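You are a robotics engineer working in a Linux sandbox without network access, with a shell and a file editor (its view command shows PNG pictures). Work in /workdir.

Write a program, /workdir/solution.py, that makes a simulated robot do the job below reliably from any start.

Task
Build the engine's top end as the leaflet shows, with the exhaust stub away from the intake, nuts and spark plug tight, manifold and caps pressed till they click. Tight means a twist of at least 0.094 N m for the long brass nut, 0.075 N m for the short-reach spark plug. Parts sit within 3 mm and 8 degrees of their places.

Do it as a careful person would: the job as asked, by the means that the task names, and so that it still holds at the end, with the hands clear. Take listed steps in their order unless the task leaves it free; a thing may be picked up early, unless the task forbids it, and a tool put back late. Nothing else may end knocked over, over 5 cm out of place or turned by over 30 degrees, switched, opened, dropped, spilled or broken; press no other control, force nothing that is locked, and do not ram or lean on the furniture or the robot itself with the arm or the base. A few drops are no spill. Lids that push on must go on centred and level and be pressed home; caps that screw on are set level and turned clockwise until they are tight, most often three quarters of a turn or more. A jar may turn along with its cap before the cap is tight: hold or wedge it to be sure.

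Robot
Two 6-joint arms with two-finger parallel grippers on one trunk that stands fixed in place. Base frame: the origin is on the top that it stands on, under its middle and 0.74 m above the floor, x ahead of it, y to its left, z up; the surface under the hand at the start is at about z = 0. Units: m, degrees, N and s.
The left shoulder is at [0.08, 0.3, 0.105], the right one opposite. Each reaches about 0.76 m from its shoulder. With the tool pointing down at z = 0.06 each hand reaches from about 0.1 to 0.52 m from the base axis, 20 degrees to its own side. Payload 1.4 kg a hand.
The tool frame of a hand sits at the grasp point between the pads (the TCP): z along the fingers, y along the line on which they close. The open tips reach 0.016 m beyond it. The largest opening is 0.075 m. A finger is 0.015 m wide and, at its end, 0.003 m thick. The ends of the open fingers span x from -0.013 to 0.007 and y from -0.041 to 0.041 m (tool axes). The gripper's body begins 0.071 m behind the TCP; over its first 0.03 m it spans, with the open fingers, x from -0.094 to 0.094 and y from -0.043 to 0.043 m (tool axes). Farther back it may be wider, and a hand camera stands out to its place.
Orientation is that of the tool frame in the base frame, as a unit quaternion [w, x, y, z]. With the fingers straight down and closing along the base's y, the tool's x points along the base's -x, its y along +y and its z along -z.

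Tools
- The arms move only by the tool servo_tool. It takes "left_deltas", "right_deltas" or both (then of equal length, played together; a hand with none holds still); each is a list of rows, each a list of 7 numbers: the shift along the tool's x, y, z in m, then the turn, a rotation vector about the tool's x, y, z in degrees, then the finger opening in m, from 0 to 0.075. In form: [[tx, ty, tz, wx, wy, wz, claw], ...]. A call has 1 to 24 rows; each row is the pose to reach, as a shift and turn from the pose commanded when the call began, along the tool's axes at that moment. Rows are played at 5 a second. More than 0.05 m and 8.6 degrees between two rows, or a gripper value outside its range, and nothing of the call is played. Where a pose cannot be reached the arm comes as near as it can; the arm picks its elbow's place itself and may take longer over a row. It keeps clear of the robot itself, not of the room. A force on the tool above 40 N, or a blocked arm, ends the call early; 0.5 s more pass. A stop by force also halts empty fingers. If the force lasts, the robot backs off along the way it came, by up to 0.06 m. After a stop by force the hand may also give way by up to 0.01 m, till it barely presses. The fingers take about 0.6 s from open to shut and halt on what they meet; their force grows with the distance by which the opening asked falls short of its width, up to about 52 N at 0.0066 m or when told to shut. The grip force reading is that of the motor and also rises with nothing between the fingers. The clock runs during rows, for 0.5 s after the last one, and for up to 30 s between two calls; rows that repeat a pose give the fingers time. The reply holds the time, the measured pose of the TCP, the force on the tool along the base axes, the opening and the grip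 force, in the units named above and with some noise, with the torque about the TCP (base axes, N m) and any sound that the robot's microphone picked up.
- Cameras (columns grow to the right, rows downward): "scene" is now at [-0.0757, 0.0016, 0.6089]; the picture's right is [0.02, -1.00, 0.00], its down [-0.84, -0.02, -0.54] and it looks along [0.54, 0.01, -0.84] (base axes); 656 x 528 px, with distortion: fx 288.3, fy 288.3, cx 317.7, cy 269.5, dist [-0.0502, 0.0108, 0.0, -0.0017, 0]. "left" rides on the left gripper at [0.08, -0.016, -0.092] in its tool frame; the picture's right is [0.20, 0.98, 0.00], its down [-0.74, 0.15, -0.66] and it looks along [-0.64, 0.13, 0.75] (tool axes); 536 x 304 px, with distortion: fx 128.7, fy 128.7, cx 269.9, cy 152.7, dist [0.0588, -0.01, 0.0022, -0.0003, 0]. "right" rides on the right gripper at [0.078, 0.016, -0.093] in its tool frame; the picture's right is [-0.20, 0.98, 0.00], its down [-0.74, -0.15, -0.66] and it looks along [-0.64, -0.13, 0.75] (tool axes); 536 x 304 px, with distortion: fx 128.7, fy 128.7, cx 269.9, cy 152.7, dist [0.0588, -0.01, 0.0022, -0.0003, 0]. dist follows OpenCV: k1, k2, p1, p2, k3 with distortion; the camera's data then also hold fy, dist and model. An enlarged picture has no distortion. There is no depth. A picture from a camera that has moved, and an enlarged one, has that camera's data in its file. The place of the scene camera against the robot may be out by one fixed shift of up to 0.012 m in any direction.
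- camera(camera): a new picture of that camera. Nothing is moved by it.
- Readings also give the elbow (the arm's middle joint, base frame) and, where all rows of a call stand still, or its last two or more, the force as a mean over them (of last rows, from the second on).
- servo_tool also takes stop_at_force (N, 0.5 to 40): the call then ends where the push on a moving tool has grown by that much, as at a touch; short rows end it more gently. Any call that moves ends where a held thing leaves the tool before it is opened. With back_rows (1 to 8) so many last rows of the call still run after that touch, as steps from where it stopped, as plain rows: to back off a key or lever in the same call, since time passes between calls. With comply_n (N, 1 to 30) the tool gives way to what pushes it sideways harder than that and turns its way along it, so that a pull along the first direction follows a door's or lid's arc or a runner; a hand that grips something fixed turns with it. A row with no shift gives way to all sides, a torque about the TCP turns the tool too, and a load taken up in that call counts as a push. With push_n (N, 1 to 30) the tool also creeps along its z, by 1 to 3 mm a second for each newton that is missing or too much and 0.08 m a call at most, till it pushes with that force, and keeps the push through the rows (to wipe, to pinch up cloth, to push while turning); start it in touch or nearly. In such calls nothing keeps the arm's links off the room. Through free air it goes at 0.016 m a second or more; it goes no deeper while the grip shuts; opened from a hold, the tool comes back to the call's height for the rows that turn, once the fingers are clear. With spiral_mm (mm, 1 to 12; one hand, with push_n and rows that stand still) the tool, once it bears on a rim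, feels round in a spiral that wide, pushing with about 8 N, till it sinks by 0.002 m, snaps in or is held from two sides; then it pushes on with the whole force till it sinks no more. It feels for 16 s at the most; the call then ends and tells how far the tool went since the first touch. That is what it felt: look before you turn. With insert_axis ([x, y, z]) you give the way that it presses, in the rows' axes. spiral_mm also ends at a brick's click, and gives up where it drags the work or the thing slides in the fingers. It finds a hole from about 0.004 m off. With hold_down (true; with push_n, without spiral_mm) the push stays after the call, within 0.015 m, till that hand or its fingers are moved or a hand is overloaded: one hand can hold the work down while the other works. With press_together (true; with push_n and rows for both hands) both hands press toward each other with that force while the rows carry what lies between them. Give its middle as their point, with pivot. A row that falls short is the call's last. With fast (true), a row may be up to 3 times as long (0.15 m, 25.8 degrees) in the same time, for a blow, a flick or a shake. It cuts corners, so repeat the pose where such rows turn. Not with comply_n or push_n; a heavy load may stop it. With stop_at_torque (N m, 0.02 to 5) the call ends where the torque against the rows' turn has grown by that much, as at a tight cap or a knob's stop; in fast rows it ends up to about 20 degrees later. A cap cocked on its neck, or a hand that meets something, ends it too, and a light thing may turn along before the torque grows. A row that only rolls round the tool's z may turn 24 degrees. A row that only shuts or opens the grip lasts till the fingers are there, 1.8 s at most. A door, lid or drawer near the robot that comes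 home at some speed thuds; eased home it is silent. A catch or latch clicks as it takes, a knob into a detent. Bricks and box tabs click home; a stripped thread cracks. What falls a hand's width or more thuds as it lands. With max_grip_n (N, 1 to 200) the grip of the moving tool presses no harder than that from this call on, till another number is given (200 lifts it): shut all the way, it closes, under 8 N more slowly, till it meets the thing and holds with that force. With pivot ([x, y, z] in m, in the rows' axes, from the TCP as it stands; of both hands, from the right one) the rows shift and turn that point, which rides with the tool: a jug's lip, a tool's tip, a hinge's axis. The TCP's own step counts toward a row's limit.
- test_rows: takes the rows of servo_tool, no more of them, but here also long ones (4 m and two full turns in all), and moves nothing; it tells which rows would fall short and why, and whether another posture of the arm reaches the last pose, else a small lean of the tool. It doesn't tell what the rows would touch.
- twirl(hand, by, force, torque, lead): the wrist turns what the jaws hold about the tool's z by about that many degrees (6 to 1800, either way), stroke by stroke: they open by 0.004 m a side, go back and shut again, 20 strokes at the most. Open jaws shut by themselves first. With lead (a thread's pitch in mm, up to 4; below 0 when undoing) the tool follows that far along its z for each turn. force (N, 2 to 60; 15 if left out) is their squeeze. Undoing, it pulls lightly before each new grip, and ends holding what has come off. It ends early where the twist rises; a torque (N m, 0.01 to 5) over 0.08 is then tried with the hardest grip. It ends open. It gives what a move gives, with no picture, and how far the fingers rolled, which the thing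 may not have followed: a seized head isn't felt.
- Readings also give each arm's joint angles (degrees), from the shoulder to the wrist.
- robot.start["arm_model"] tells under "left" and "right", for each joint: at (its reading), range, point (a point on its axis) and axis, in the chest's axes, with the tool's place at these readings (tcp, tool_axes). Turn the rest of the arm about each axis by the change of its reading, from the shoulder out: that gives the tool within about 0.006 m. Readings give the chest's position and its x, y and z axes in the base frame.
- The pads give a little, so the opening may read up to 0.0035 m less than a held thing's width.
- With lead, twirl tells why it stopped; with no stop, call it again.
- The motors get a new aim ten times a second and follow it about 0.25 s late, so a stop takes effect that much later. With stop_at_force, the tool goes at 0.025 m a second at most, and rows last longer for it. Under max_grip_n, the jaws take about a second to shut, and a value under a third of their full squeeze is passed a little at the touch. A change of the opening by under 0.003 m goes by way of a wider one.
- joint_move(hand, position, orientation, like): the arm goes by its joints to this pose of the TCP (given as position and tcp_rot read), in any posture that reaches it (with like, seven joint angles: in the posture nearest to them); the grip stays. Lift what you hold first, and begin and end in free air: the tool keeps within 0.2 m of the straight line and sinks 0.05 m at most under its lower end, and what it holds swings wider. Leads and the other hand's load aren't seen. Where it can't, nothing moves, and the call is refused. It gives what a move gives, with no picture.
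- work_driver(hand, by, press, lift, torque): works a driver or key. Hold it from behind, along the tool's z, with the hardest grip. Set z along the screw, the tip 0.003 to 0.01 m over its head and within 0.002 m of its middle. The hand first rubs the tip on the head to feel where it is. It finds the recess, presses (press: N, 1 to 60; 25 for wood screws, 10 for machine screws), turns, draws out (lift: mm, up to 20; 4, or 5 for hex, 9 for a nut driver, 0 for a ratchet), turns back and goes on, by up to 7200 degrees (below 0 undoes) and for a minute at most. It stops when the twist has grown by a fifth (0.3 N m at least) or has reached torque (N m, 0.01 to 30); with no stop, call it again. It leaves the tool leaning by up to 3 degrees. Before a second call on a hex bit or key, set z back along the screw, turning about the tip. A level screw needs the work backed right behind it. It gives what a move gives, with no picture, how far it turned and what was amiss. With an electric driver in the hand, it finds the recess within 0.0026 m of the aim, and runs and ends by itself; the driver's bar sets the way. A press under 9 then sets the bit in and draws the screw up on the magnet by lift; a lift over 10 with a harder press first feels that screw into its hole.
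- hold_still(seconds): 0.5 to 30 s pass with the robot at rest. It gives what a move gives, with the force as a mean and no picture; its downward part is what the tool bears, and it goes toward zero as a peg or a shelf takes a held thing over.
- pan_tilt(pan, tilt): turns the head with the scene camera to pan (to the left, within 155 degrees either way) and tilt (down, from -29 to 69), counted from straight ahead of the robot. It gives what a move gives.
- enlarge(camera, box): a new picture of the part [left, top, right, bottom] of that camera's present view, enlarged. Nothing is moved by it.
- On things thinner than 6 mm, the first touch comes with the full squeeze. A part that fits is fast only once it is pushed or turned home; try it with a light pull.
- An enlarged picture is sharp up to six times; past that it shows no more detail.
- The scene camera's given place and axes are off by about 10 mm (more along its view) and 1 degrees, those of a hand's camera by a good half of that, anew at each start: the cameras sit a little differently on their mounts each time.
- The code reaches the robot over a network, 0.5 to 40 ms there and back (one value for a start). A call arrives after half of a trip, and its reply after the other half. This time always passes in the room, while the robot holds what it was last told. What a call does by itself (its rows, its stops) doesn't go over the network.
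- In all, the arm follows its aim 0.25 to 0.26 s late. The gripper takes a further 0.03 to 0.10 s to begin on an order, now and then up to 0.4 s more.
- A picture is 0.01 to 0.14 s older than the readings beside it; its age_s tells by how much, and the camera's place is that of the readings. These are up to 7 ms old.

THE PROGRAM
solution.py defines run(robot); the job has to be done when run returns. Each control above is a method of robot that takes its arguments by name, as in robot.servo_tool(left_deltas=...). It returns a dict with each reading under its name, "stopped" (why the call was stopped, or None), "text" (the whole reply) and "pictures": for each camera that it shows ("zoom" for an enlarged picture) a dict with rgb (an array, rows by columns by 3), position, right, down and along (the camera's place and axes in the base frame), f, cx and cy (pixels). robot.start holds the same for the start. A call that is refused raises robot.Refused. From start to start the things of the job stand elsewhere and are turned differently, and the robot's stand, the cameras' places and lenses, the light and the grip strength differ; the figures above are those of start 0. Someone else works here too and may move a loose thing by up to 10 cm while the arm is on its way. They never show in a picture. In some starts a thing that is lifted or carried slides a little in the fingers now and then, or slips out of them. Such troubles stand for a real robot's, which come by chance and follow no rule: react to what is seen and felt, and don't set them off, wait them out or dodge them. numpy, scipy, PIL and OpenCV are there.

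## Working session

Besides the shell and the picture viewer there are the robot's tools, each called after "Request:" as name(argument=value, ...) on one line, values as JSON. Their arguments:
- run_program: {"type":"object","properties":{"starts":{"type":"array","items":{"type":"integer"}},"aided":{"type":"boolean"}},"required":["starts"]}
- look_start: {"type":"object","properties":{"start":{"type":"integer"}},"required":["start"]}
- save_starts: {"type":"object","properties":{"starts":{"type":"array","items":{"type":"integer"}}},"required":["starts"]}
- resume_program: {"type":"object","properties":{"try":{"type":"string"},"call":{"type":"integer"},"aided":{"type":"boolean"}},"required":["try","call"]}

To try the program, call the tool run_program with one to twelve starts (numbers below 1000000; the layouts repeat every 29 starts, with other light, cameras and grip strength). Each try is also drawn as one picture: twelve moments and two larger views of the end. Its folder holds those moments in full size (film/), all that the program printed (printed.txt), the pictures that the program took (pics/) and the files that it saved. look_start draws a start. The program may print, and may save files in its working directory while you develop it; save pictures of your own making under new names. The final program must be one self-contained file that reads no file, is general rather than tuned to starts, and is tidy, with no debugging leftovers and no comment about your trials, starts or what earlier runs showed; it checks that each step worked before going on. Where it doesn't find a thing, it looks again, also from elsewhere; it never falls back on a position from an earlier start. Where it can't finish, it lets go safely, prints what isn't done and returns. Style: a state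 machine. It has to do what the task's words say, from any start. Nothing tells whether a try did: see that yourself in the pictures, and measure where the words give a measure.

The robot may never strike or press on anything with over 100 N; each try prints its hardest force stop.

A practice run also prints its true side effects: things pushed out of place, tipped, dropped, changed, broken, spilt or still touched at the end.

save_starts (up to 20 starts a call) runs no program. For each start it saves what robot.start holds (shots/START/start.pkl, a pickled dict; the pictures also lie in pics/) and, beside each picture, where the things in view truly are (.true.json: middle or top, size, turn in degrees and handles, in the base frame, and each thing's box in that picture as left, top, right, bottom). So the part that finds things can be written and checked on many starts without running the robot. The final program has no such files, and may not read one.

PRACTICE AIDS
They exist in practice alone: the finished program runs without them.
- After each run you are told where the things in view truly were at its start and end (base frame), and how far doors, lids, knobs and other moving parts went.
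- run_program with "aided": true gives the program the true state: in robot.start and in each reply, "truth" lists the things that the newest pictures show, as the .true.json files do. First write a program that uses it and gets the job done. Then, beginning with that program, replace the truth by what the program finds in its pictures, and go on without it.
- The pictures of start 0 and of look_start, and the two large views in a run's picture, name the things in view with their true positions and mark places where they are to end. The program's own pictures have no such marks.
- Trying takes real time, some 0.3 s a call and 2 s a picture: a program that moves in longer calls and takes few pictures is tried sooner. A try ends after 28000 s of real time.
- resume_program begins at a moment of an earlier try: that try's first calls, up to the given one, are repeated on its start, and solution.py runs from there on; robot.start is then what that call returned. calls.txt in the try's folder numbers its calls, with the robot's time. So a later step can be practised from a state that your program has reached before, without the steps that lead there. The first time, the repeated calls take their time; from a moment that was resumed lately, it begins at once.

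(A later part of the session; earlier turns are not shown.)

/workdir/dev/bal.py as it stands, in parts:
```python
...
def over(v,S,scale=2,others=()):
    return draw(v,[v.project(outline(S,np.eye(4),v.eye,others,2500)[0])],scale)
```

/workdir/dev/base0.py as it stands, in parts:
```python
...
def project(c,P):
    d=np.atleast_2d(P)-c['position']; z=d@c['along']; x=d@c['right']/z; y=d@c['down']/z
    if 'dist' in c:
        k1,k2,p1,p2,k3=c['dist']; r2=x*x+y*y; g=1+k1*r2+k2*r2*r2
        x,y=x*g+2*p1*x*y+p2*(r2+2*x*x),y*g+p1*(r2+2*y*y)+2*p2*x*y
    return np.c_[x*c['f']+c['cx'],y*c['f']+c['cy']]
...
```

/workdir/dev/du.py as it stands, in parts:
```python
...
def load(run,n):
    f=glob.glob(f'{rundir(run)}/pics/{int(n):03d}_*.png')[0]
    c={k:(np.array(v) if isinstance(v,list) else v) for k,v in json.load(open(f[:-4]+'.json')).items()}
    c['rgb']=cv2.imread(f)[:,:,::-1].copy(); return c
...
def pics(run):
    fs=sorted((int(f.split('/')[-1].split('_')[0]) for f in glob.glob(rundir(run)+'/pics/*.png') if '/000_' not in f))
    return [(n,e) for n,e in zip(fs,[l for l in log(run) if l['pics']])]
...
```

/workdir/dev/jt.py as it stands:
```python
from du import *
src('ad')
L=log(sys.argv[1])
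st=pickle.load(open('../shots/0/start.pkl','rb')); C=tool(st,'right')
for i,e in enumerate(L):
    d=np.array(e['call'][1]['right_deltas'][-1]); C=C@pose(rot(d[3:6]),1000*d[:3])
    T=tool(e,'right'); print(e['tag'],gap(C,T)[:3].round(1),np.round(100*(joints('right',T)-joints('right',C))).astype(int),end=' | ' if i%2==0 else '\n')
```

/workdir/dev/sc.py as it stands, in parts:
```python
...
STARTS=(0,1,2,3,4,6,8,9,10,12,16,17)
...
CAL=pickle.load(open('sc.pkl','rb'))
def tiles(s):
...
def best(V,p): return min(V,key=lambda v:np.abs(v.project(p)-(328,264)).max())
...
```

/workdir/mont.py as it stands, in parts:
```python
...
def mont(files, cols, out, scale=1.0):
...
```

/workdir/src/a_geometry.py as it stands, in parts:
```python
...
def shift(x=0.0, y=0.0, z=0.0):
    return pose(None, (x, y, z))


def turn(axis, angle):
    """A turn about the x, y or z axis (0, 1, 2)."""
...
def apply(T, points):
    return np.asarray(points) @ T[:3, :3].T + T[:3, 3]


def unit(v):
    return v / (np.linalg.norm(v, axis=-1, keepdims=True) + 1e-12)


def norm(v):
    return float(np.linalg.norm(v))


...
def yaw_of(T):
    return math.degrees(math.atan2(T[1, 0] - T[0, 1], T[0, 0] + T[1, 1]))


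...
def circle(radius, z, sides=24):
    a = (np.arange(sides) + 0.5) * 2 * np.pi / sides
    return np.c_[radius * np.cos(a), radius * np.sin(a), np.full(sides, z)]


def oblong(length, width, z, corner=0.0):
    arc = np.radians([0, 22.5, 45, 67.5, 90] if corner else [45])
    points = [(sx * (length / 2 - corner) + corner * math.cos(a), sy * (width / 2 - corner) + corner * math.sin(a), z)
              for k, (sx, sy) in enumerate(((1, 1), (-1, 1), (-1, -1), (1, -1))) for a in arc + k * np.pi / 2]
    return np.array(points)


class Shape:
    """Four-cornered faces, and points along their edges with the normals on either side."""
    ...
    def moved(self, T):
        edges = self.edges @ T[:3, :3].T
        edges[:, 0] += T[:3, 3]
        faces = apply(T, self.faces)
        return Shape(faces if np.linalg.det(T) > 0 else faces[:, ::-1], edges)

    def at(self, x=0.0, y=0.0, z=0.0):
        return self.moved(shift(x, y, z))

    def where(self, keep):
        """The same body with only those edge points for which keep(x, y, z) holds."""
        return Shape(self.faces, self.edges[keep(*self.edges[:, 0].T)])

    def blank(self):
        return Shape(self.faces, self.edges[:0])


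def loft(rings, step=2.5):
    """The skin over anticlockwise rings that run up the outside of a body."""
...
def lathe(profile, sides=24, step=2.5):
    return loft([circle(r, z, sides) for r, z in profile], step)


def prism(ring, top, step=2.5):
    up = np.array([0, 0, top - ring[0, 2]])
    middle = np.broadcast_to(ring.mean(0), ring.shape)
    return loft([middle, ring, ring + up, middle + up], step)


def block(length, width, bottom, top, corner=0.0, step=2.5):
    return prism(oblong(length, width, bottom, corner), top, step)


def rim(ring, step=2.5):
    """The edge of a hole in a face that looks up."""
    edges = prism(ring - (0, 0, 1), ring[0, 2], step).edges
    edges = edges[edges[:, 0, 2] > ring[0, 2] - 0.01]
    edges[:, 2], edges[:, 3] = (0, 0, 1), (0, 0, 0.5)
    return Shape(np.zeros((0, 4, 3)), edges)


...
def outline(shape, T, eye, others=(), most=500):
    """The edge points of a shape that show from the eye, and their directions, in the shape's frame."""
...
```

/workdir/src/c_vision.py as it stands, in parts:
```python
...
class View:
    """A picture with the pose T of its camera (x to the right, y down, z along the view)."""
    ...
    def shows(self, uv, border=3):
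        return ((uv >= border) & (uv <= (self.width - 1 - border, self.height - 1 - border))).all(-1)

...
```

```bash
cd /workdir/dev; python jt.py 008
```

```text
go [ 0.   0.8 -1.4] [ 27  21   6   7 -21   9] | go [ 1.6 -0.5  1.7] [-22  20 -65  29  -8   3]
zero [ 1.5 -0.5  1.8] [-23  31 -83  47  -3   2] | zero [ 1.5 -0.5  1.8] [-23  31 -83  47  -3   2]
zero [ 1.5 -0.5  1.8] [-23  31 -83  47  -3   2] | zero [ 1.5 -0.5  1.8] [-23  31 -83  47  -3   2]
zero [ 1.5 -0.5  1.8] [-23  31 -83  47  -3   2] | zero [ 1.4 -0.4  1.8] [-20  31 -84  47  -4   5]
tiny [ 1.4 -0.4  1.8] [-20  31 -83  47  -4   5] | tiny [ 1.4 -0.4  1.8] [-20  31 -84  47  -4   5]
tiny [ 1.4 -0.4  1.8] [-20  31 -83  47  -4   5] | tiny [ 1.4 -0.4  1.8] [-20  31 -84  47  -4   5]
tiny [ 1.4 -0.4  1.8] [-20  31 -83  47  -4   5] | tiny [ 1.4 -0.4  1.8] [-20  31 -84  47  -4   5]
tiny [ 1.4 -0.4  1.8] [-20  31 -83  47  -4   5] | tiny [ 1.4 -0.4  1.8] [-20  31 -84  47  -4   5]
tiny [ 1.4 -0.4  1.8] [-20  31 -83  47  -4   5] | tiny [ 1.4 -0.4  1.8] [-20  31 -84  47  -4   5]
0.2 [ 1.3 -0.5  1.8] [-20  28 -79  45  -4   5] | 0.2 [ 1.4 -0.2  1.8] [-18  34 -88  48  -5   7]
0.2 [0.6 0.1 1.2] [ -9  16 -48  23   4   6] | 0.2 [0.8 0.3 1.2] [ -9  22 -57  26   4   6]
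0.2 [0.6 0.1 1.2] [ -9  16 -48  23   4   6] | 0.2 [-0.1 -0.2 -0.8] [  1  20 -12  23  -5   4]
0.2 [-0.2 -0.7 -1. ] [-12  15   1  22  14  -5] | 0.2 [-0.  -0.5 -1. ] [-12  20  -8  25  14  -5]
0.2 [-0.2 -0.7 -1. ] [-12  15   1  22  14  -5] | 0.2 [-0.  -0.5 -1. ] [-12  20  -8  25  14  -5]
0.2x6 [ 0.2 -0.6 -1.1] [-15  21  -6  23  16  -8] | 0.2x6 [ 0.3 -0.6 -1.4] [-17  19   4  15  16 -10]
0.2x6 [ 0.1 -0.4 -1.4] [-12  19   4  15  14  -5] | 0.2x6 [ 0.1 -0.4 -1.4] [-12  19   4  15  14  -5]
0.2x6 [-0.  -0.1 -1.4] [-7 23 -1 16 13 -1] | 0.2x6 [-0.  -0.1 -1.3] [-7 24 -5 18 13 -1]
0.2x6 [ 0.1 -0.3 -1.2] [-11  23  -7  21  14  -4] | 0.2x6 [ 0.1 -0.3 -1.2] [-11  23  -7  21  14  -4]
0.2x6 [ 0.1 -0.3 -1.2] [-11  23  -7  21  14  -4] | 0.2x6 [ 0.1 -0.2 -1.2] [-9 25 -9 21 14 -3]
j5 +0.1 [ 0.2 -0.2 -1.1] [  2  23  -7  15 -15   5] | j5 +0.1 [ 0.4 -0.4 -1.1] [ -4  18   1   9 -13   2]
j5 +0.1 [ 0.7 -0.5 -1.1] [ -3  21  -3  10 -26  17] | j5 +0.1 [ 0.3  0.3 -1.1] [  9  35 -22  20 -22  16]
j5 +0.1 [ 0.4 -0.4 -1.4] [  4  20   4   9 -31  12] | j5 +0.1 [ 0.6 -0.6 -1.4] [  4  20   4   9 -41  12]
j5 +0.1 [ 0.5 -0.3 -1.4] [ 13  23   1   9 -54  20] | j5 +0.1 [ 0.2 -0.6 -1.7] [  7  12  22   1 -30 -17]
j5 -0.1 [ 0.1 -0.5 -1.7] [  4  11  22   1 -19 -19] | j5 -0.1 [ 0.8 -1.  -1.6] [-18  28  -3  21  -2 -14]
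j5 -0.1 [-0.1  0.  -1.3] [ 11  15   8   4 -18  -5] | j5 -0.1 [-0.3  0.2 -1.3] [11 15  8  4 -8 -5]
j5 -0.1 [ 0.2  1.  -0.8] [ 21  14   2 -15 -26   1] | j5 -0.1 [ 0.3  0.7 -1.2] [  2  12  14 -19   4  -5]
j5 -0.1 [ 0.2  1.  -1.5] [  2  14  18 -24  13   0] | j5 -0.1 [ 0.1  1.1 -1.5] [  0  14  18 -24  24  -2]
j5 -0.1 [-0.1  1.3 -1.5] [  0  14  18 -24  34  -2] | j5 -0.1 [-0.3  1.5 -1.5] [  0  14  18 -24  44  -2]
j5 -0.1 [-0.2  0.6 -1.2] [  1   5  22 -17  19 -12] | j5 -0.1 [-0.6  1.1 -1.4] [ 12  10  20 -16  15  -4]
j5 +0.1 [-0.4  0.9 -1.4] [ 12  10  20 -16   5  -4] | j5 +0.1 [-0.1  0.7 -0.9] [ 7 11  7 -8  7 -7]
j5 +0.1 [ 0.2  0.4 -0.8] [ 4 12  3 -5 -2 -9] | j5 +0.1 [-0.2  0.1 -0.6] [ 14  20 -15  20 -20 -11]
j4 +0.1 [ 0.3  0.3 -0.6] [ 10  22 -14   9 -21   0] | j4 +0.1 [ 0.4  0.3 -0.8] [ 10   9   6 -10 -18 -15]
j4 +0.1 [-0.1  0.  -2. ] [ 13   2  44 -23 -21  -8] | j4 +0.1 [ 0.1 -0.2 -1.4] [  4   6  25  -8 -16  -5]
j4 +0.1 [-0.   0.3 -1.2] [ 12   6  19 -12 -17  -8] | j4 +0.1 [ 0.4  0.6 -1.2] [ 11   6  21 -25 -16  -9]
j4 +0.1 [ 0.8  0.8 -1. ] [  8   6  19 -33 -17  -2] | j4 +0.1 [ 1.   1.1 -1. ] [  8   6  19 -43 -17  -2]
j4 -0.1 [ 0.8  0.7 -1. ] [  7   5  21 -34 -17  -3] | j4 -0.1 [ 0.7  0.5 -0.9] [  8   0  23 -32 -21  -2]
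j4 -0.1 [ 0.4  0.2 -1. ] [  8   0  23 -22 -21  -2] | j4 -0.1 [ 0.1 -0.1 -0.9] [  8   2  19  -9 -21  -2]
j4 -0.1 [-0.2 -0.5 -1. ] [  8   2  19   1 -21  -2] | j4 -0.1 [-0.3 -0.1  0.1] [ 14   1  -6  10 -20 -11]
j4 -0.1 [-0.1 -0.1 -0.6] [ 11   7   5   4 -19 -14] | j4 -0.1 [-0.4 -0.5 -0.5] [  9   8  -2  21 -21   0]
j4 -0.1 [-0.3 -0.2 -1.1] [  0   8  12   5   4 -10] | j4 -0.1 [ 0.1 -0.9 -1.3] [-11  -1  30  -3   1  -7]
j4 -0.1 [-0.4 -1.  -1.3] [  0   4  21  16 -13   2] | j4 -0.1 [-0.1  0.1 -0.2] [ 12  15 -16  16 -18  -2]
j4 +0.1 [ 0.2  0.5 -0.5] [  7  34 -34  25  -7  -5] | j4 +0.1 [ 0.4  0.8 -0.4] [  7  34 -34  15  -7  -5]
j4 +0.1 [ 0.7  1.1 -0.4] [  7  34 -34   5  -7  -5] | j4 +0.1 [ 0.6  0.1 -1.3] [-2 21  2 -1 -6 -9]
j1 +0.1 [ 0.7 -0.  -1. ] [ -1  10  11 -11 -14  -4] | j1 +0.1 [ 0.6 -0.2 -1.6] [ -4  11  22 -13 -10  -8]
j1 +0.1 [ 0.8 -0.2 -1.6] [ -6  14  19 -12 -13   0] | j1 +0.1 [ 1.3 -0.7 -1.5] [-18  15  16  -9 -12  -2]
j1 +0.1 [ 1.1 -0.8 -0.9] [-20  11   6  -1   0 -18] | j1 +0.1 [ 1.2 -1.   0.2] [-21  11 -20  15  -7 -10]
j1 +0.1 [ 0.8 -0.6  0.1] [ -9  10 -16  12 -10 -15] | j1 +0.1 [ 1.3 -1.   0.1] [-19  10 -16  12 -10 -15]
j1 -0.1 [ 0.6 -1.  -0.9] [-16  10   5  11   1 -20] | j1 -0.1 [ 0.4 -0.8 -0.9] [ -8  18  -5  20 -12  -8]
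j1 -0.1 [ 0.2 -0.6 -0.9] [ -2  17  -5  19 -10 -12] | j1 -0.1 [ 0.2 -1.  -0.8] [ -8  11   1  19  -6 -17]
j1 -0.1 [-0.4 -0.4 -0.8] [  6  11   1  19  -8 -13] | j1 -0.1 [-0.6 -0.2 -0.9] [  9  11   3  17 -10   6]
j1 -0.1 [-0.6 -0.3 -0.8] [ 8 11  1 21 -9 10] | j1 -0.1 [-0.7  0.6 -0.8] [ 18  27 -19  25  -9  10]
j1 -0.1 [-1.2  1.  -0.8] [ 28  27 -19  25  -9  10] | j1 -0.1 [-0.7  0.1 -0.7] [ 17  23 -17  31 -14  -2]
j1 -0.1 [-1.1  0.5 -0.7] [ 25  24 -20  31 -13  -3] | j1 -0.1 [-1.1  0.5 -0.6] [ 27  13  -6  19 -19  14]
j1 +0.1 [-0.7  0.1 -0.6] [ 17  13  -6  19 -19  14] | j1 +0.1 [-0.5 -0.1 -0.6] [  6  20 -15  28  -2   5]
j1 +0.1 [-0.2 -0.3 -0.6] [ -1  22 -18  29  -3   8] | j1 +0.1 [-0.7 -0.3 -0. ] [ 4  2 -5 20  0  9]
j2 +0.1 [-0.2 -0.7 -0.5] [ -5  15 -12  30   1   4] | j2 +0.1 [-0.6 -0.8  0.1] [ -3   3 -12  32   0   6]
j2 +0.1 [-0.7 -0.5  0.2] [ 3 -3 -4 20 -2 12] | j2 +0.1 [ 0.2 -0.8  0.7] [-12 -13   0   5  -3   8]
j2 +0.1 [-0.5 -0.9  1.1] [ -2 -34  20  -4  -4   2] | j2 +0.1 [-0.3 -0.7  1.1] [ -6 -53  45 -36   3  -1]
j2 +0.1 [ 0.4 -1.   0.2] [-20   1  -7  16   5  15] | j2 +0.1 [-0.6 -0.5  0.9] [  6  -5 -16  25 -10  13]
j2 -0.1 [ 0.1 -0.6  0.7] [ -6  13 -36  36  -8  12] | j2 -0.1 [-0.2 -0.4  0.4] [  1  23 -43  45  -8   8]
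j2 -0.1 [ 0.2 -0.4 -0.1] [ -5  31 -42  43  -8  13] | j2 -0.1 [ 0.4 -0.   0.4] [ -7  43 -69  54  -2  13]
j2 -0.1 [ 0.6  0.1 -0.2] [ -7  53 -69  54  -2  13] | j2 -0.1 [ 0.8  0.7 -2. ] [ -9  53 -25  16   9  12]
j2 -0.1 [ 0.9  0.1 -1.9] [-13  43 -13  14   6   8] | j2 -0.1 [ 1.   0.3 -2.5] [-13  53 -13  14   6   8]
j2 -0.1 [-0.1  1.  -1.9] [10 25 11 -9 -2 14] | j2 -0.1 [-0.2  0.2 -1.9] [ 4 19 18 -1  0  8]
j2 -0.1 [ 0.3  0.1 -2.6] [-5 30 19 -2  1 15] | j2 -0.1 [ 0.5  0.3 -3.2] [-5 40 19 -2  1 15]
j2 +0.1 [ 0.2  0.2 -2.6] [-3 30 19 -2  0 17] | j2 +0.1 [ 0.2  0.2 -1.9] [  1  14  26 -14  -3   5]
j2 +0.1 [ 0.   0.1 -1.5] [  1   3  30 -17  -3   5] | j2 +0.1 [ 0.  -0.2 -2. ] [ -4  -8  58 -33   3   1]
```

```bash
cd /workdir
cd dev; cat > t1.py <<'E'
exec(open('sc.py').read().split("if __name__")[0])
ims=[]
for s in (1,6,9,16):
    V,tr=tiles(s); B=CAL[s][0]; print(s,B[:2,3].round(1),round(yaw_of(B),1))
    X,Y=np.meshgrid(np.arange(450,-420,-1.5),np.arange(680,-680,-1.5),indexing='ij'); P=np.stack([X,Y,0*X],-1); im=np.zeros(X.shape+(3,),np.uint8)
    for v in V:
        uv=v.project(P); m=v.shows(uv); im[m]=cv2.remap(v.rgb[:,:,::-1],uv.astype(np.float32),None,cv2.INTER_LINEAR)[m]
    for x in range(-400,401,100):
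        for y in range(-600,601,100): cv2.circle(im,(int((680-y)/1.5),int((450-x)/1.5)),1,(0,255,0),-1)
    ims.append(im)
mont(ims,2,'../tmp/a.png')
E
python t1.py
```

```text
1 [271.1 103.4] -1.6
6 [302.8 -47.2] -0.3
9 [304.6  54.7] -0.1
16 [303.6 -34.7] 2.0
```

View /workdir/tmp/a.png

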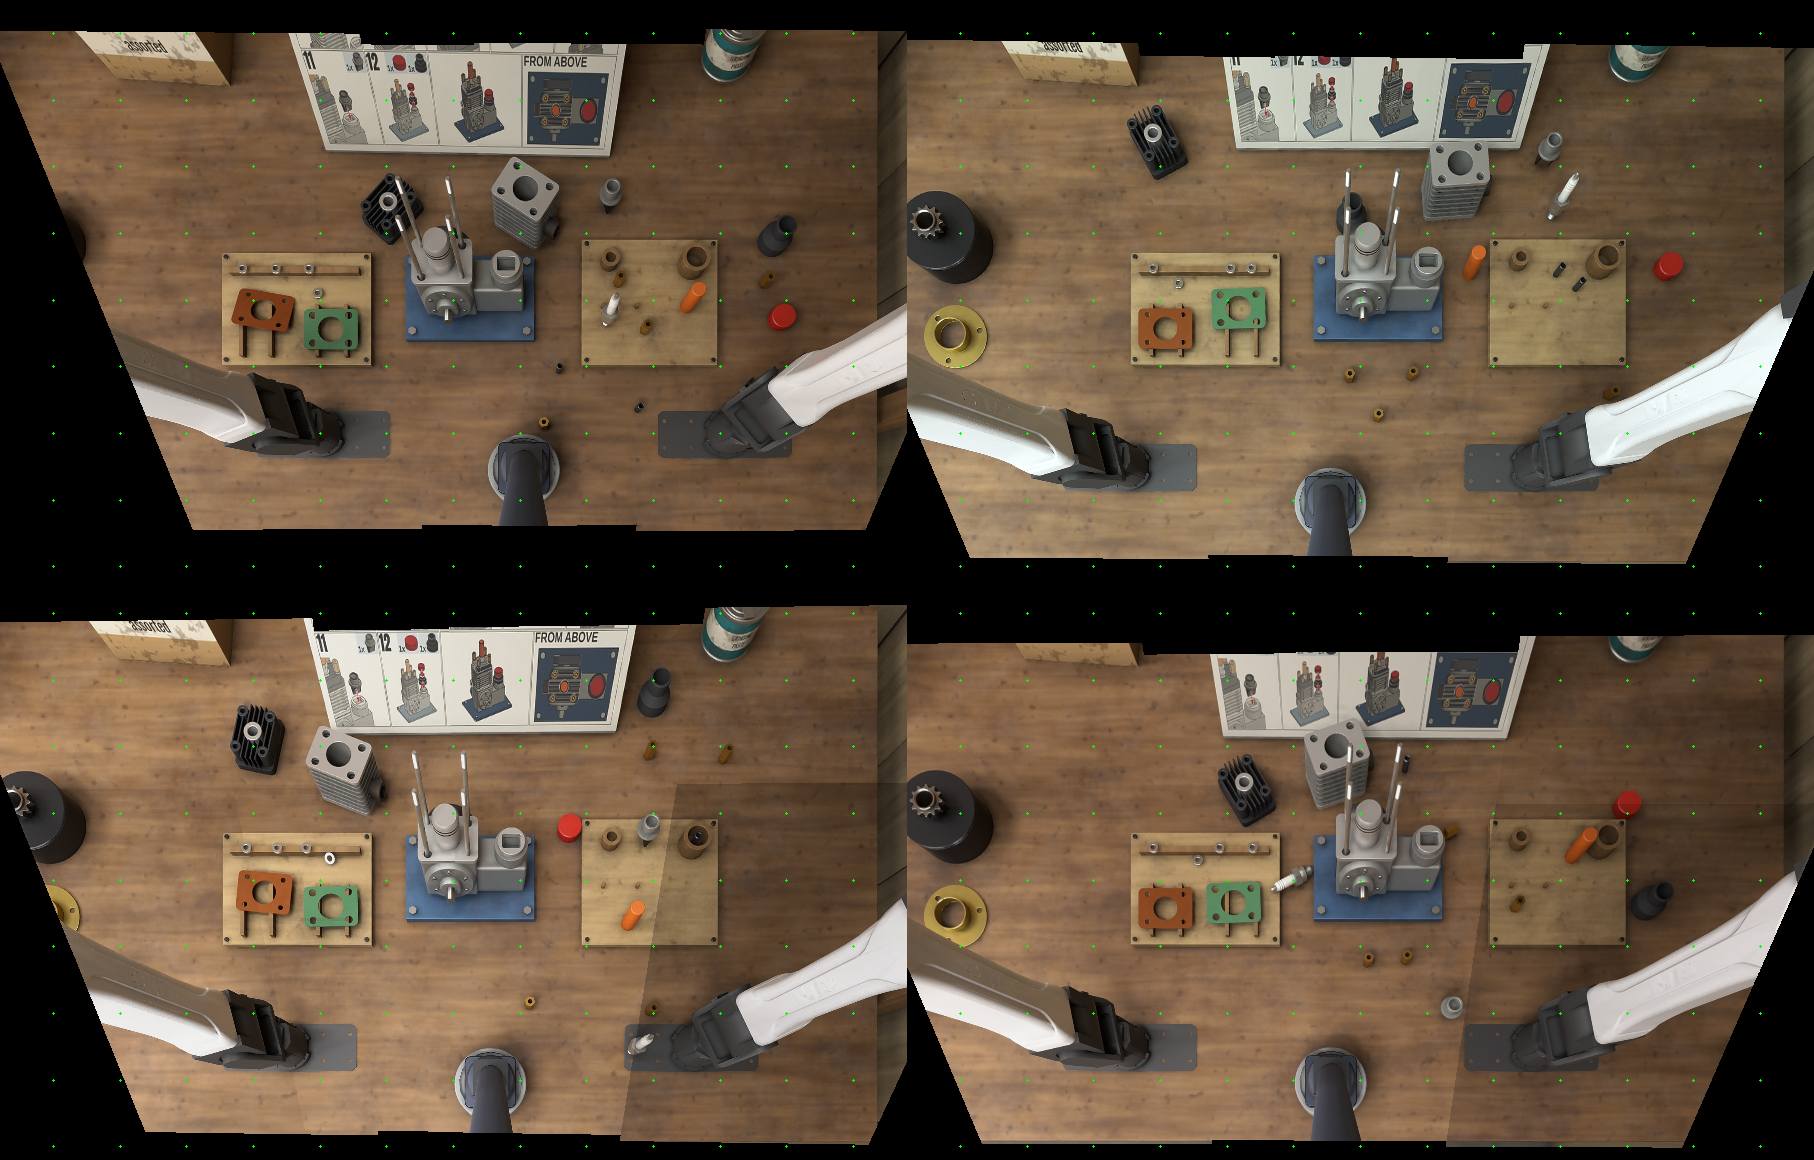

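```bash
cd /workdir/dev; cat > t2.py <<'E'
exec(open('sc.py').read().split("if __name__")[0])
for s in STARTS:
    n=[n for n,e in pics((6,s)) if e['tag'][0]=='full'][0]; c=load((6,s),n); v=View(c); v.T=tiles(s)[0][0].T
    im=v.rgb.astype(float); m=((im[...,2]>0.72*im[...,0])&(im[...,1]>110)).astype(np.uint8); m=cv2.morphologyEx(m,cv2.MORPH_CLOSE,np.ones((3,3)))
    k,lab=cv2.connectedComponents(m); u=v.project(np.array([290,0,200.])).astype(int); l=np.bincount(lab[u[1]-9:u[1]+9,u[0]-9:u[0]+9].ravel())[1:].argmax()+1
    y,x=np.nonzero(lab==l); P=np.c_[x,y].astype(float); C=np.array([P[(P@d).argmax()]+.5*np.sign(d) for d in((-1,1),(1,1),(1,-1),(-1,-1))])
    def res(x):
        T=shift(x[0],x[1])@turn(2,x[2])@turn(1,x[3]); return (v.project(apply(T,[[0,x[4]/2,0],[0,-x[4]/2,0],[0,-x[4]/2,x[5]],[0,x[4]/2,x[5]]]))-C).ravel()
    f=least_squares(res,[220,0,0,15,420,300]); print(s,f.x.round(1),round(f.cost,1),'base',apply(CAL[s][0],[*f.x[:2],0]).round())
ims=[]
for s in (6,12):
    V,tr=tiles(s); B=inv(CAL[s][0])
    for p,S in (((0,0,30),lathe([(50,0),(50,10),(0,10)])+block(70,70,10,30)+lathe([(20,30),(20,300),(0,300)])),((60,-280,40),block(72,200,0,2).at(60,-300)+lathe([(38,0),(38,60),(0,60)]).at(60,-300)),((60,280,40),block(72,200,0,2).at(60,300)+lathe([(38,0),(38,60),(0,60)]).at(60,300))):
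        v=best(V,apply(B,p)); ims.append(over(v,S.moved(B),1))
mont(ims,3,'../tmp/a.png',0.9)
E
python t2.py
```

```text
0 [229.4 -23.7   0.2  32.4 426.9 306.4] 0.0 base [537. -23.   0.]
1 [221.  -19.6  -1.3  30.6 426.5 272.4] 0.0 base [491.  78.   0.]
2 [173.  -19.4   4.7  45.2 441.9 344. ] 224.1 base [448.  79.   0.]
3 [201.6  25.4   1.5  28.7 426.7 244.9] 13.4 base [517. 132.   0.]
4 [217.9  55.7  -0.6  30.6 427.3 298.2] 2.2 base [491.  58.   0.]
6 [228.3 -25.8   0.2  30.2 426.7 298.5] 0.3 base [531. -74.   0.]
8 [163.8 -30.6   5.7  34.  427.6 332.6] 310.8 base [475. -94.   0.]
9 [176.  -32.6   3.6  44.3 447.8 342.6] 196.5 base [481.  22.   0.]
10 [230.1 -22.4  -0.4  30.3 428.5 283.4] 0.1 base [541.  37.   0.]
12 [200.1 -19.1   1.6  48.  456.1 287.2] 128.4 base [511.  33.   0.]
16 [215.4  -7.1  -0.1  32.  428.4 305.1] 0.4 base [519. -34.   0.]
17 [264.9 211.8 -11.4  69.9 635.8 390.3] 221.5 base [577. 280.   0.]
```

View /workdir/tmp/a.png

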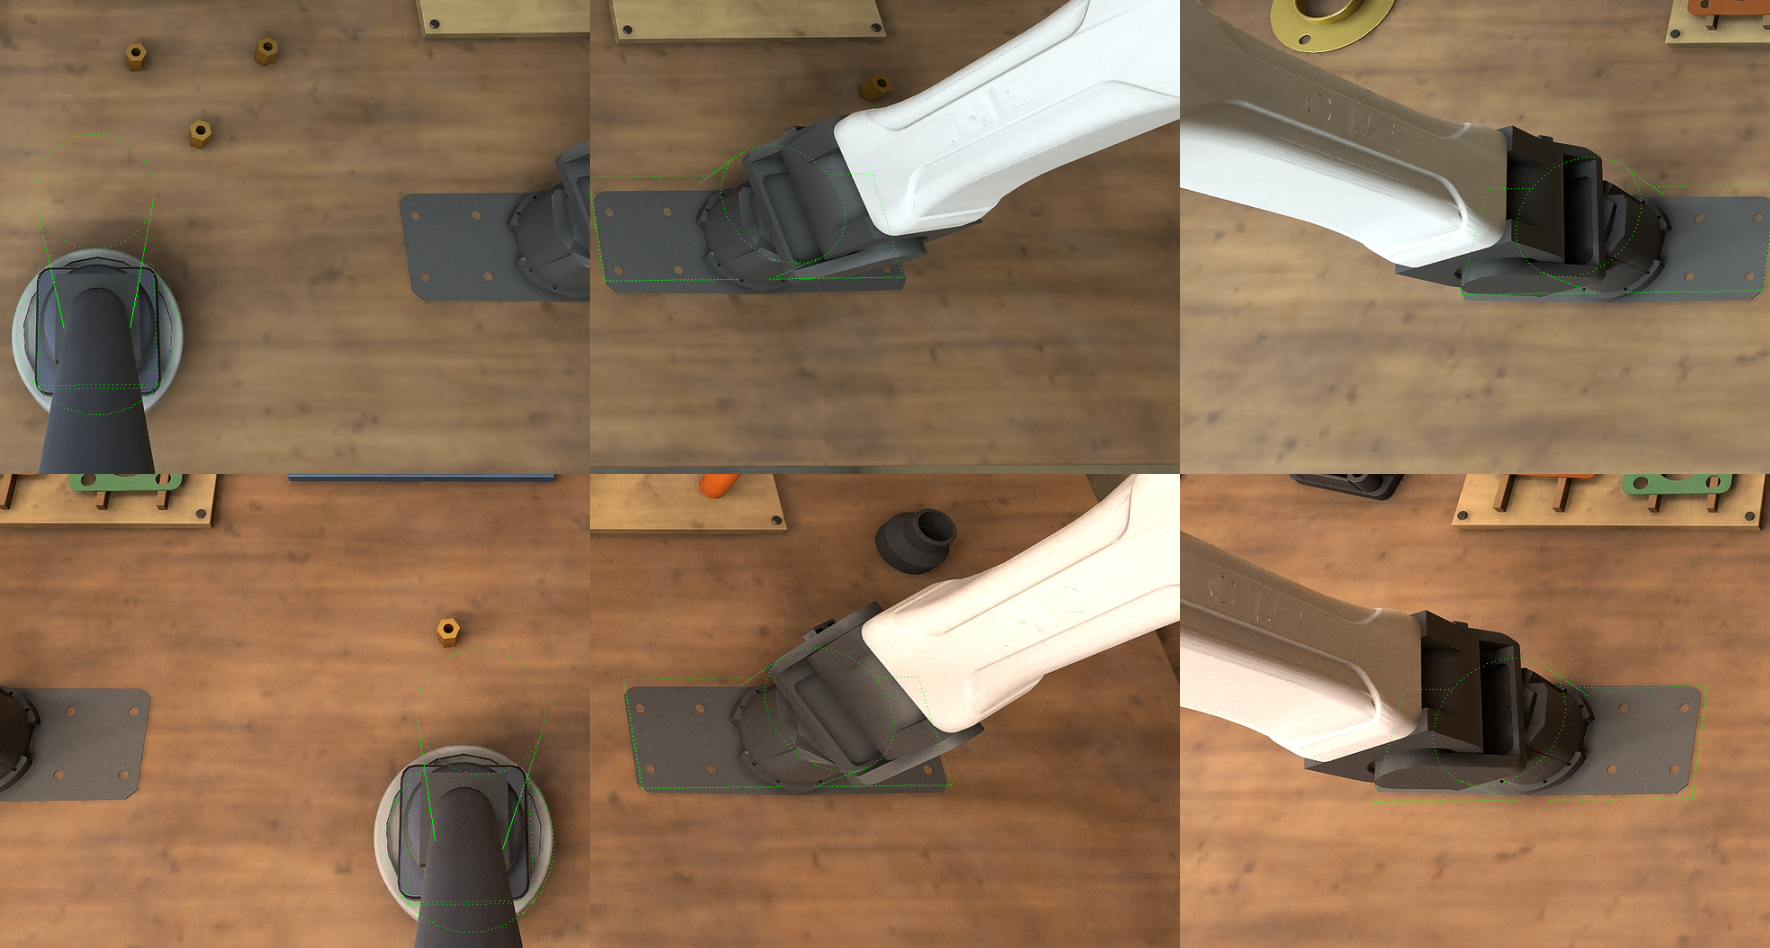

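```bash
cd /workdir; cat > src/b_shapes.py <<'E'


# ---------------------------------------------------------------- the bench
# Its frame lies on the table under the bore: x away from the robot, the intake toward -y.

DECK, STUD_TOP, INTAKE_TOP, INTAKE_Y = 84.0, 178.0, 79.5, -82.0
STUDS = ((20, -26), (-20, 26), (20, 26), (-20, -26))
CORNERS = tuple(itertools.product((-1, 1), repeat=2))


def crankcase():
    crank = shift(z=43.8) @ turn(1, -90)
    pieces = [block(124, 190, 0, 8, step=4).at(0, -25),
              block(58.2, 78.2, 78, DECK, 7).where(lambda x, y, z: z > 83),
              block(52.3, 74.7, 8, 78, 4),
              lathe([(16.5, DECK), (16.5, 119.5), (14.5, 121.2), (0, 121.2)], 32),
              (lathe([(22, 56), (22, 73.5), (17.8, 73.5), (17.8, INTAKE_TOP), (0, INTAKE_TOP)], 32)
               + rim(oblong(17.4, 23.6, INTAKE_TOP))).at(0, INTAKE_Y),
              block(41.5, 105, 8, 56, 5).at(0, -52.5).where(lambda x, y, z: z < 52),
              lathe([(0, -51.4), (32.5, -51.4), (32.5, -36), (0, -36)], 32).moved(crank),
              lathe([(31.1, 26), (31.1, 33), (0, 33)], 32).moved(crank),
              lathe([(13.7, 33), (13.7, 41), (0, 41)]).moved(crank),
              lathe([(5.5, 41), (5.5, 56), (0, 56)], 12).moved(crank)]
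    pieces += [prism(circle(6.2, 8, 6), 12).at(51.2 * a, 84.2 * b - 25).where(lambda x, y, z: z > 11.9)
               for a, b in CORNERS]
    stud = lathe([(3, DECK), (3, STUD_TOP - 1.8), (2, STUD_TOP), (0, STUD_TOP)], 16, 1.5)
    return pieces + [stud.at(x, y).where(lambda x, y, z: abs(z - STUD_TOP + 1.8) > 0.1) for x, y in STUDS]


def boards():
    pieces = [block(7, 190, 9, 17).at(34.4, 230.4)]
    for x, y, length, width in ((-17.9, 230.4, 165, 220), (-7.8, -290.3, 185, 200)):
        pieces.append(block(length, width, 0, 9, step=3).at(x, y).where(lambda x, y, z: z > 8))
        pieces += [prism(circle(3.3, 9, 12), 10.4).at(x + a * (length / 2 - 7), y + b * (width / 2 - 7))
                   for a, b in CORNERS]
    pieces += [block(75, 5.8, 9, 17).at(-52.8, y) for y in (154.4, 196.6, 264.6, 306.8)]
    return pieces + [prism(circle(3, 9, 12), 15).at(-14.8, y) for y in (-220.7, -270.7)]


HOLDERS = ((50, -230.3, 13.4, 7.2, 21.5), (45, -350.4, 20.5, 14.2, 29.7))
RINGS = [lathe([(outer, 9), (outer, top), (inner, top), (inner, 9)]).at(x, y) for x, y, outer, inner, top in HOLDERS]
FIXTURES = crankcase() + boards()
ENGINE = sum(crankcase())
BENCH = sum(FIXTURES + RINGS)
NEIGHBOURS = [block(120, 220, 0, 100).at(372, 420), prism(circle(42, 0), 70).at(360, -408),
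              prism(circle(58, 0), 85).at(68, 600), prism(circle(52, 0), 35).at(-58, 603),
              block(2000, 100, 0, 2000).at(0, -740), block(100, 2000, 0, 2000).at(475, 0)]
LEAFLET = block(300, 427, -4, 0, step=10).at(150).moved(turn(1, -60)).where(lambda x, y, z: z > 1.732 * x - 0.1)
FOOTING = [lathe([(50, 0), (50, 8), (0, 8)], 32).where(lambda x, y, z: z > 7.9)] + [
    block(68, 200, 0, 2, 8).at(60, y).where(lambda x, y, z: (z > 1.9) & (abs(y) < 255)) for y in (-300, 300)]


# ---------------------------------------------------------------- the hand

def finger():
    """One finger in the tool's frame, with its pad on y = 0."""
    sections = FINGER_SECTIONS
    rings = [np.array([(front - bevel, back, z), (rear, back, z), (rear, pad, z), (front, pad, z)])
             for z, front, rear, pad, back, bevel in sections]
    return loft(rings + [np.broadcast_to(rings[-1].mean(0), (4, 3))], 2).where(lambda x, y, z: z > -50)


FINGER = finger()
TIP = 16.0


def fingers(opening):
    one = FINGER.at(0, opening / 2)
    return one + one.moved(np.diag([1.0, -1, 1, 1]))


# ---------------------------------------------------------------- the parts

class Kind:
    """A sort of part. Its frame lies in the middle of its underside as it is fitted.

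    period: the turn about its axis that leaves it the same (0 if it is round); facets: the same for where it
    can be gripped; holds: (width, height, reach) of places for the pads; rests: the tilts about y at which it
    can lie; reversible: either end may go down."""

    def __init__(self, name, shape, holds, period=0, facets=None, rests=(0,), reversible=False, mass=0.01,
                 squeeze=40):
        self.name, self.shape, self.holds, self.period = name, shape, holds, period
        self.facets = period if facets is None else facets
        self.rests, self.reversible, self.mass, self.squeeze = rests, reversible, mass, squeeze
        self.corners = np.unique(shape.faces.reshape(-1, 3).round(2), axis=0)
        self.height = float(self.corners[:, 2].max())
        self.middle = np.array([0, 0, self.height / 2])
        self.radius = float(np.linalg.norm(self.corners - self.middle, axis=1).max())
        self.skin = shape.dots(max(4.0, self.radius / 7))
        self._sketches = {}

    def sketch(self, eye):
        """A rough outline as seen from an eye given in the part's frame."""
        key = tuple(np.round(6 * unit(eye - self.middle)))
        if key not in self._sketches:
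            points, along = outline(self.shape, np.eye(4), self.middle + 300 * unit(np.array(key)), most=200)
            every = max(1, len(points) // 48)
            self._sketches[key] = points[::every], along[::every]
        return self._sketches[key]

    def resting(self, x, y, level, yaw, tilt):
        """The pose in which the part lies on a level with its middle over (x, y)."""
        T = turn(2, yaw) @ turn(1, tilt) @ shift(*-self.middle)
        return shift(x, y, level - apply(T, self.corners)[:, 2].min()) @ T


def tube(outer, inner, height, bevel):
    return lathe([(inner, 0), (outer - bevel, 0), (outer, bevel), (outer, height - bevel), (outer - bevel, height),
                  (inner, height), (inner, 0)], 24, 1.2)


def cup(outer, inner, height):
    return lathe([(0, height - 2), (inner, height - 2), (inner, 0), (outer, 0), (outer, height - 1),
                  (outer - 1, height), (0, height)], 32, 2).where(lambda x, y, z: (z < 1) | (np.hypot(x, y) > inner + 0.2))


def stud_holes(radius, z):
    return sum(rim(circle(radius, z, 16)).at(y, x) for x, y in STUDS)


def gasket(bore, hole):
    return block(78, 58, 0, 1, 7) + rim(circle(bore, 1, 48)) + stud_holes(hole, 1)


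def cylinder():
    return (block(78, 58, 0, 56, 7).where(lambda x, y, z: (z < 0.1) | (z > 55.9)) + rim(circle(17, 56, 48))
            + stud_holes(5.1, 56) + lathe([(9.5, 39), (9.5, 54), (0, 54)], step=1).moved(shift(z=21) @ turn(1, 90)))


def head():
    bosses = sum(lathe([(7.8, 7), (7.8, 23.6), (3.5, 23.6), (3.5, 7)], 16).at(y, x) for x, y in STUDS)
    bosses += lathe([(13.2, 7), (13.2, 23.8), (7.2, 23.8), (7.2, 7)], 32)
    fins = sum(block(76, 1.6, 7, 22.4, step=8).at(0, 7.1 * k) for k in (-1.5, -0.5, 0.5, 1.5))
    return block(78, 58, 0, 7, 7) + (bosses + fins).where(lambda x, y, z: z > 22.3) + stud_holes(3.5, 0).moved(turn(0, 180))


def plug():
    return (lathe([(0, 0), (5.8, 0), (6.5, 0.7), (6.5, 10.5), (9.5, 10.5), (9.5, 20.3)], step=2)
            + prism(circle(12.1, 20.3, 6), 29.8, 2).moved(turn(2, 30))
            + lathe([(5.9, 29.8), (5.9, 60), (4.4, 62), (2.9, 62), (2.9, 68), (0, 68)], 16, 2))


def reed():
    wedge = loft([oblong(0, 0, 0), oblong(2.4, 22.3, 0), oblong(16.5, 22.3, 20)], 2)
    return wedge + lathe([(0, 20), (16, 20), (16, 22.7), (11, 22.7), (11, 35), (8.1, 35), (8.1, 22.7)], 32, 2)


def manifold():
    return lathe([(11.5, 17), (18.2, 11), (18.2, 0), (22, 0), (22, 13), (13.6, 19.5), (13.6, 34), (11.5, 34),
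                  (11.5, 17)], 32).where(lambda x, y, z: (z < 0.1) | (z > 33.9) | (np.hypot(x, y) > np.interp(z, (11, 19.5), (21, 13))))


DOWEL = Kind("dowel", tube(4.85, 3.4, 19, 0.5), [(9.7, 15, 6)], rests=(0, 90), reversible=True)
BASE_GASKET = Kind("base gasket", gasket(18.3, 5.2), [(58, 0.5, 5)], 180, reversible=True, squeeze=25)
CYLINDER = Kind("cylinder", cylinder(), [(58, 44, 10)], 360, 180, rests=(0, -90, 180), mass=0.25, squeeze=200)
HEAD_GASKET = Kind("head gasket", gasket(17.2, 3.4), [(58, 0.5, 5)], 180, reversible=True, squeeze=25)
HEAD = Kind("head", head(), [(58, 4, 3.5)], 180, rests=(0, 90, 180), mass=0.12, squeeze=200)
WASHER = Kind("washer", tube(7.5, 3.4, 3, 0.4), [(15, 1.5, 3)], rests=(0, 27), reversible=True)
NUT = Kind("nut", (prism(circle(7.5, 0, 6), 18, 1.2) + rim(circle(3.2, 18, 16)) + rim(circle(3.2, 0, 16)).moved(turn(0, 180))
                   ).moved(turn(2, 30)), [(13, 13, 6)], 60, rests=(0, 90), reversible=True)
PLUG = Kind("spark plug", plug(), [(21, 26, 6)], 60, rests=(0, 82, 98), mass=0.05)
SUPPRESSOR = Kind("suppressor cap", cup(10, 6.5, 43), [(20, 32, 8)], rests=(0, 90, 180), squeeze=200)
REED = Kind("reed valve", reed(), [(22, 31, 5), (32, 21.4, 4)], 180, 0, rests=(0, 54, 112, 180))
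MANIFOLD = Kind("manifold", manifold(), [(27.2, 29, 6), (44, 8, 5)], rests=(0, 90, 112, 180), squeeze=200)
DUST_CAP = Kind("red cap", cup(17.5, 14, 11.5), [(35, 7, 5)], rests=(0, 90, 180), squeeze=200)
E
python - <<'E'
import pickle
P,_=pickle.load(open('/workdir/dev/f2.pkl','rb')); P={k:round(float(v),1) for k,v in P.items()}; globals().update(P)
rows=((-60,x3,r3-5,i3+1,t3,o3),(z3,x3,r3,i3,t3,o3),(z2,x2,r2,i2,t2,o2),(z1,x1,r1,i1,t1,0),(za,x0,ra,0,round(t0+.3,1),0),(16,x0,r0,0,t0,0))
t=str(rows); print(t)
parts=[str(r) for r in rows]
t='('+', '.join(parts[:3])+',\n                '+', '.join(parts[3:])+')'
s=open('/workdir/src/b_shapes.py').read().replace('FINGER_SECTIONS',t); open('/workdir/src/b_shapes.py','w').write(s)
print({k:round(float(v),1) for k,v in pickle.load(open('/workdir/dev/ba3.pkl','rb'))[0].items()})
s=open('/workdir/src/a_geometry.py').read()
s=s.replace('''    def blank(self):
        return Shape(self.faces, self.edges[:0])
''','''    def dots(self, spacing):
        """Points all over the skin, about that far apart."""
        points = [self.faces.reshape(-1, 3)]
        for a, b, c, d in self.faces:
            u = np.linspace(0, 1, 2 + int(max(norm(b - a), norm(c - d)) / spacing))[:, None, None]
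            v = np.linspace(0, 1, 2 + int(max(norm(d - a), norm(c - b)) / spacing))[:, None]
            points.append(((a + u * (b - a)) * (1 - v) + (d + u * (c - d)) * v).reshape(-1, 3))
        points = np.concatenate(points)
        return points[np.unique(np.floor(points / (0.75 * spacing)), axis=0, return_index=True)[1]]
''')
open('/workdir/src/a_geometry.py','w').write(s)
E
```

```text
((-60, 8.0, -70.5, 4.4, 23.6, 2.6), (-49.0, 8.0, -65.5, 3.4, 23.6, 2.6), (-11.5, 5.3, -30.0, 0.8, 7.6, -0.5), (3.6, 5.5, -16.8, 0.0, 5.0, 0), (12.0, 5.5, -8.8, 0, 3.4, 0), (16, 5.5, -5.4, 0, 3.1, 0))
{'pw': 124.0, 'pl': 190.0, 'py': 25.0, 'pz': 8.0, 'bi': 10.8, 'br': 6.2, 'bz': 11.9, 'sx': 20.1, 'sy': 26.1, 'sr': 3.0, 'tz': 178.2, 'tc': 1.5, 'tr': 2.1, 'dw': 58.5, 'dl': 78.4, 'dz': 83.7, 'dt': 6.0, 'dc': 7.1, 'cw': 52.3, 'cl': 74.7, 'pr': 16.5, 'pt': 121.1, 'pc': 5.0, 'g1': 115.0, 'g2': 110.4, 'iy': 82.2, 'ir': 22.0, 'ih': 73.3, 'jr': 17.8, 'jz': 79.3, 'hw': 17.4, 'hl': 23.6, 'bw': 41.5, 'bl': 105.0, 'bh': 56.0, 'az': 43.7, 'ar': 5.5, 'ax': 55.9, 'vr': 31.1, 'vx': 33.0, 'hr': 13.7, 'hx': 41.0, 'fr': 32.5, 'f0': 35.9, 'f1': 51.4, 'g3': 108.5, 'g4': 108.5, 'cr': 5.2, 'th': 0.0}
```

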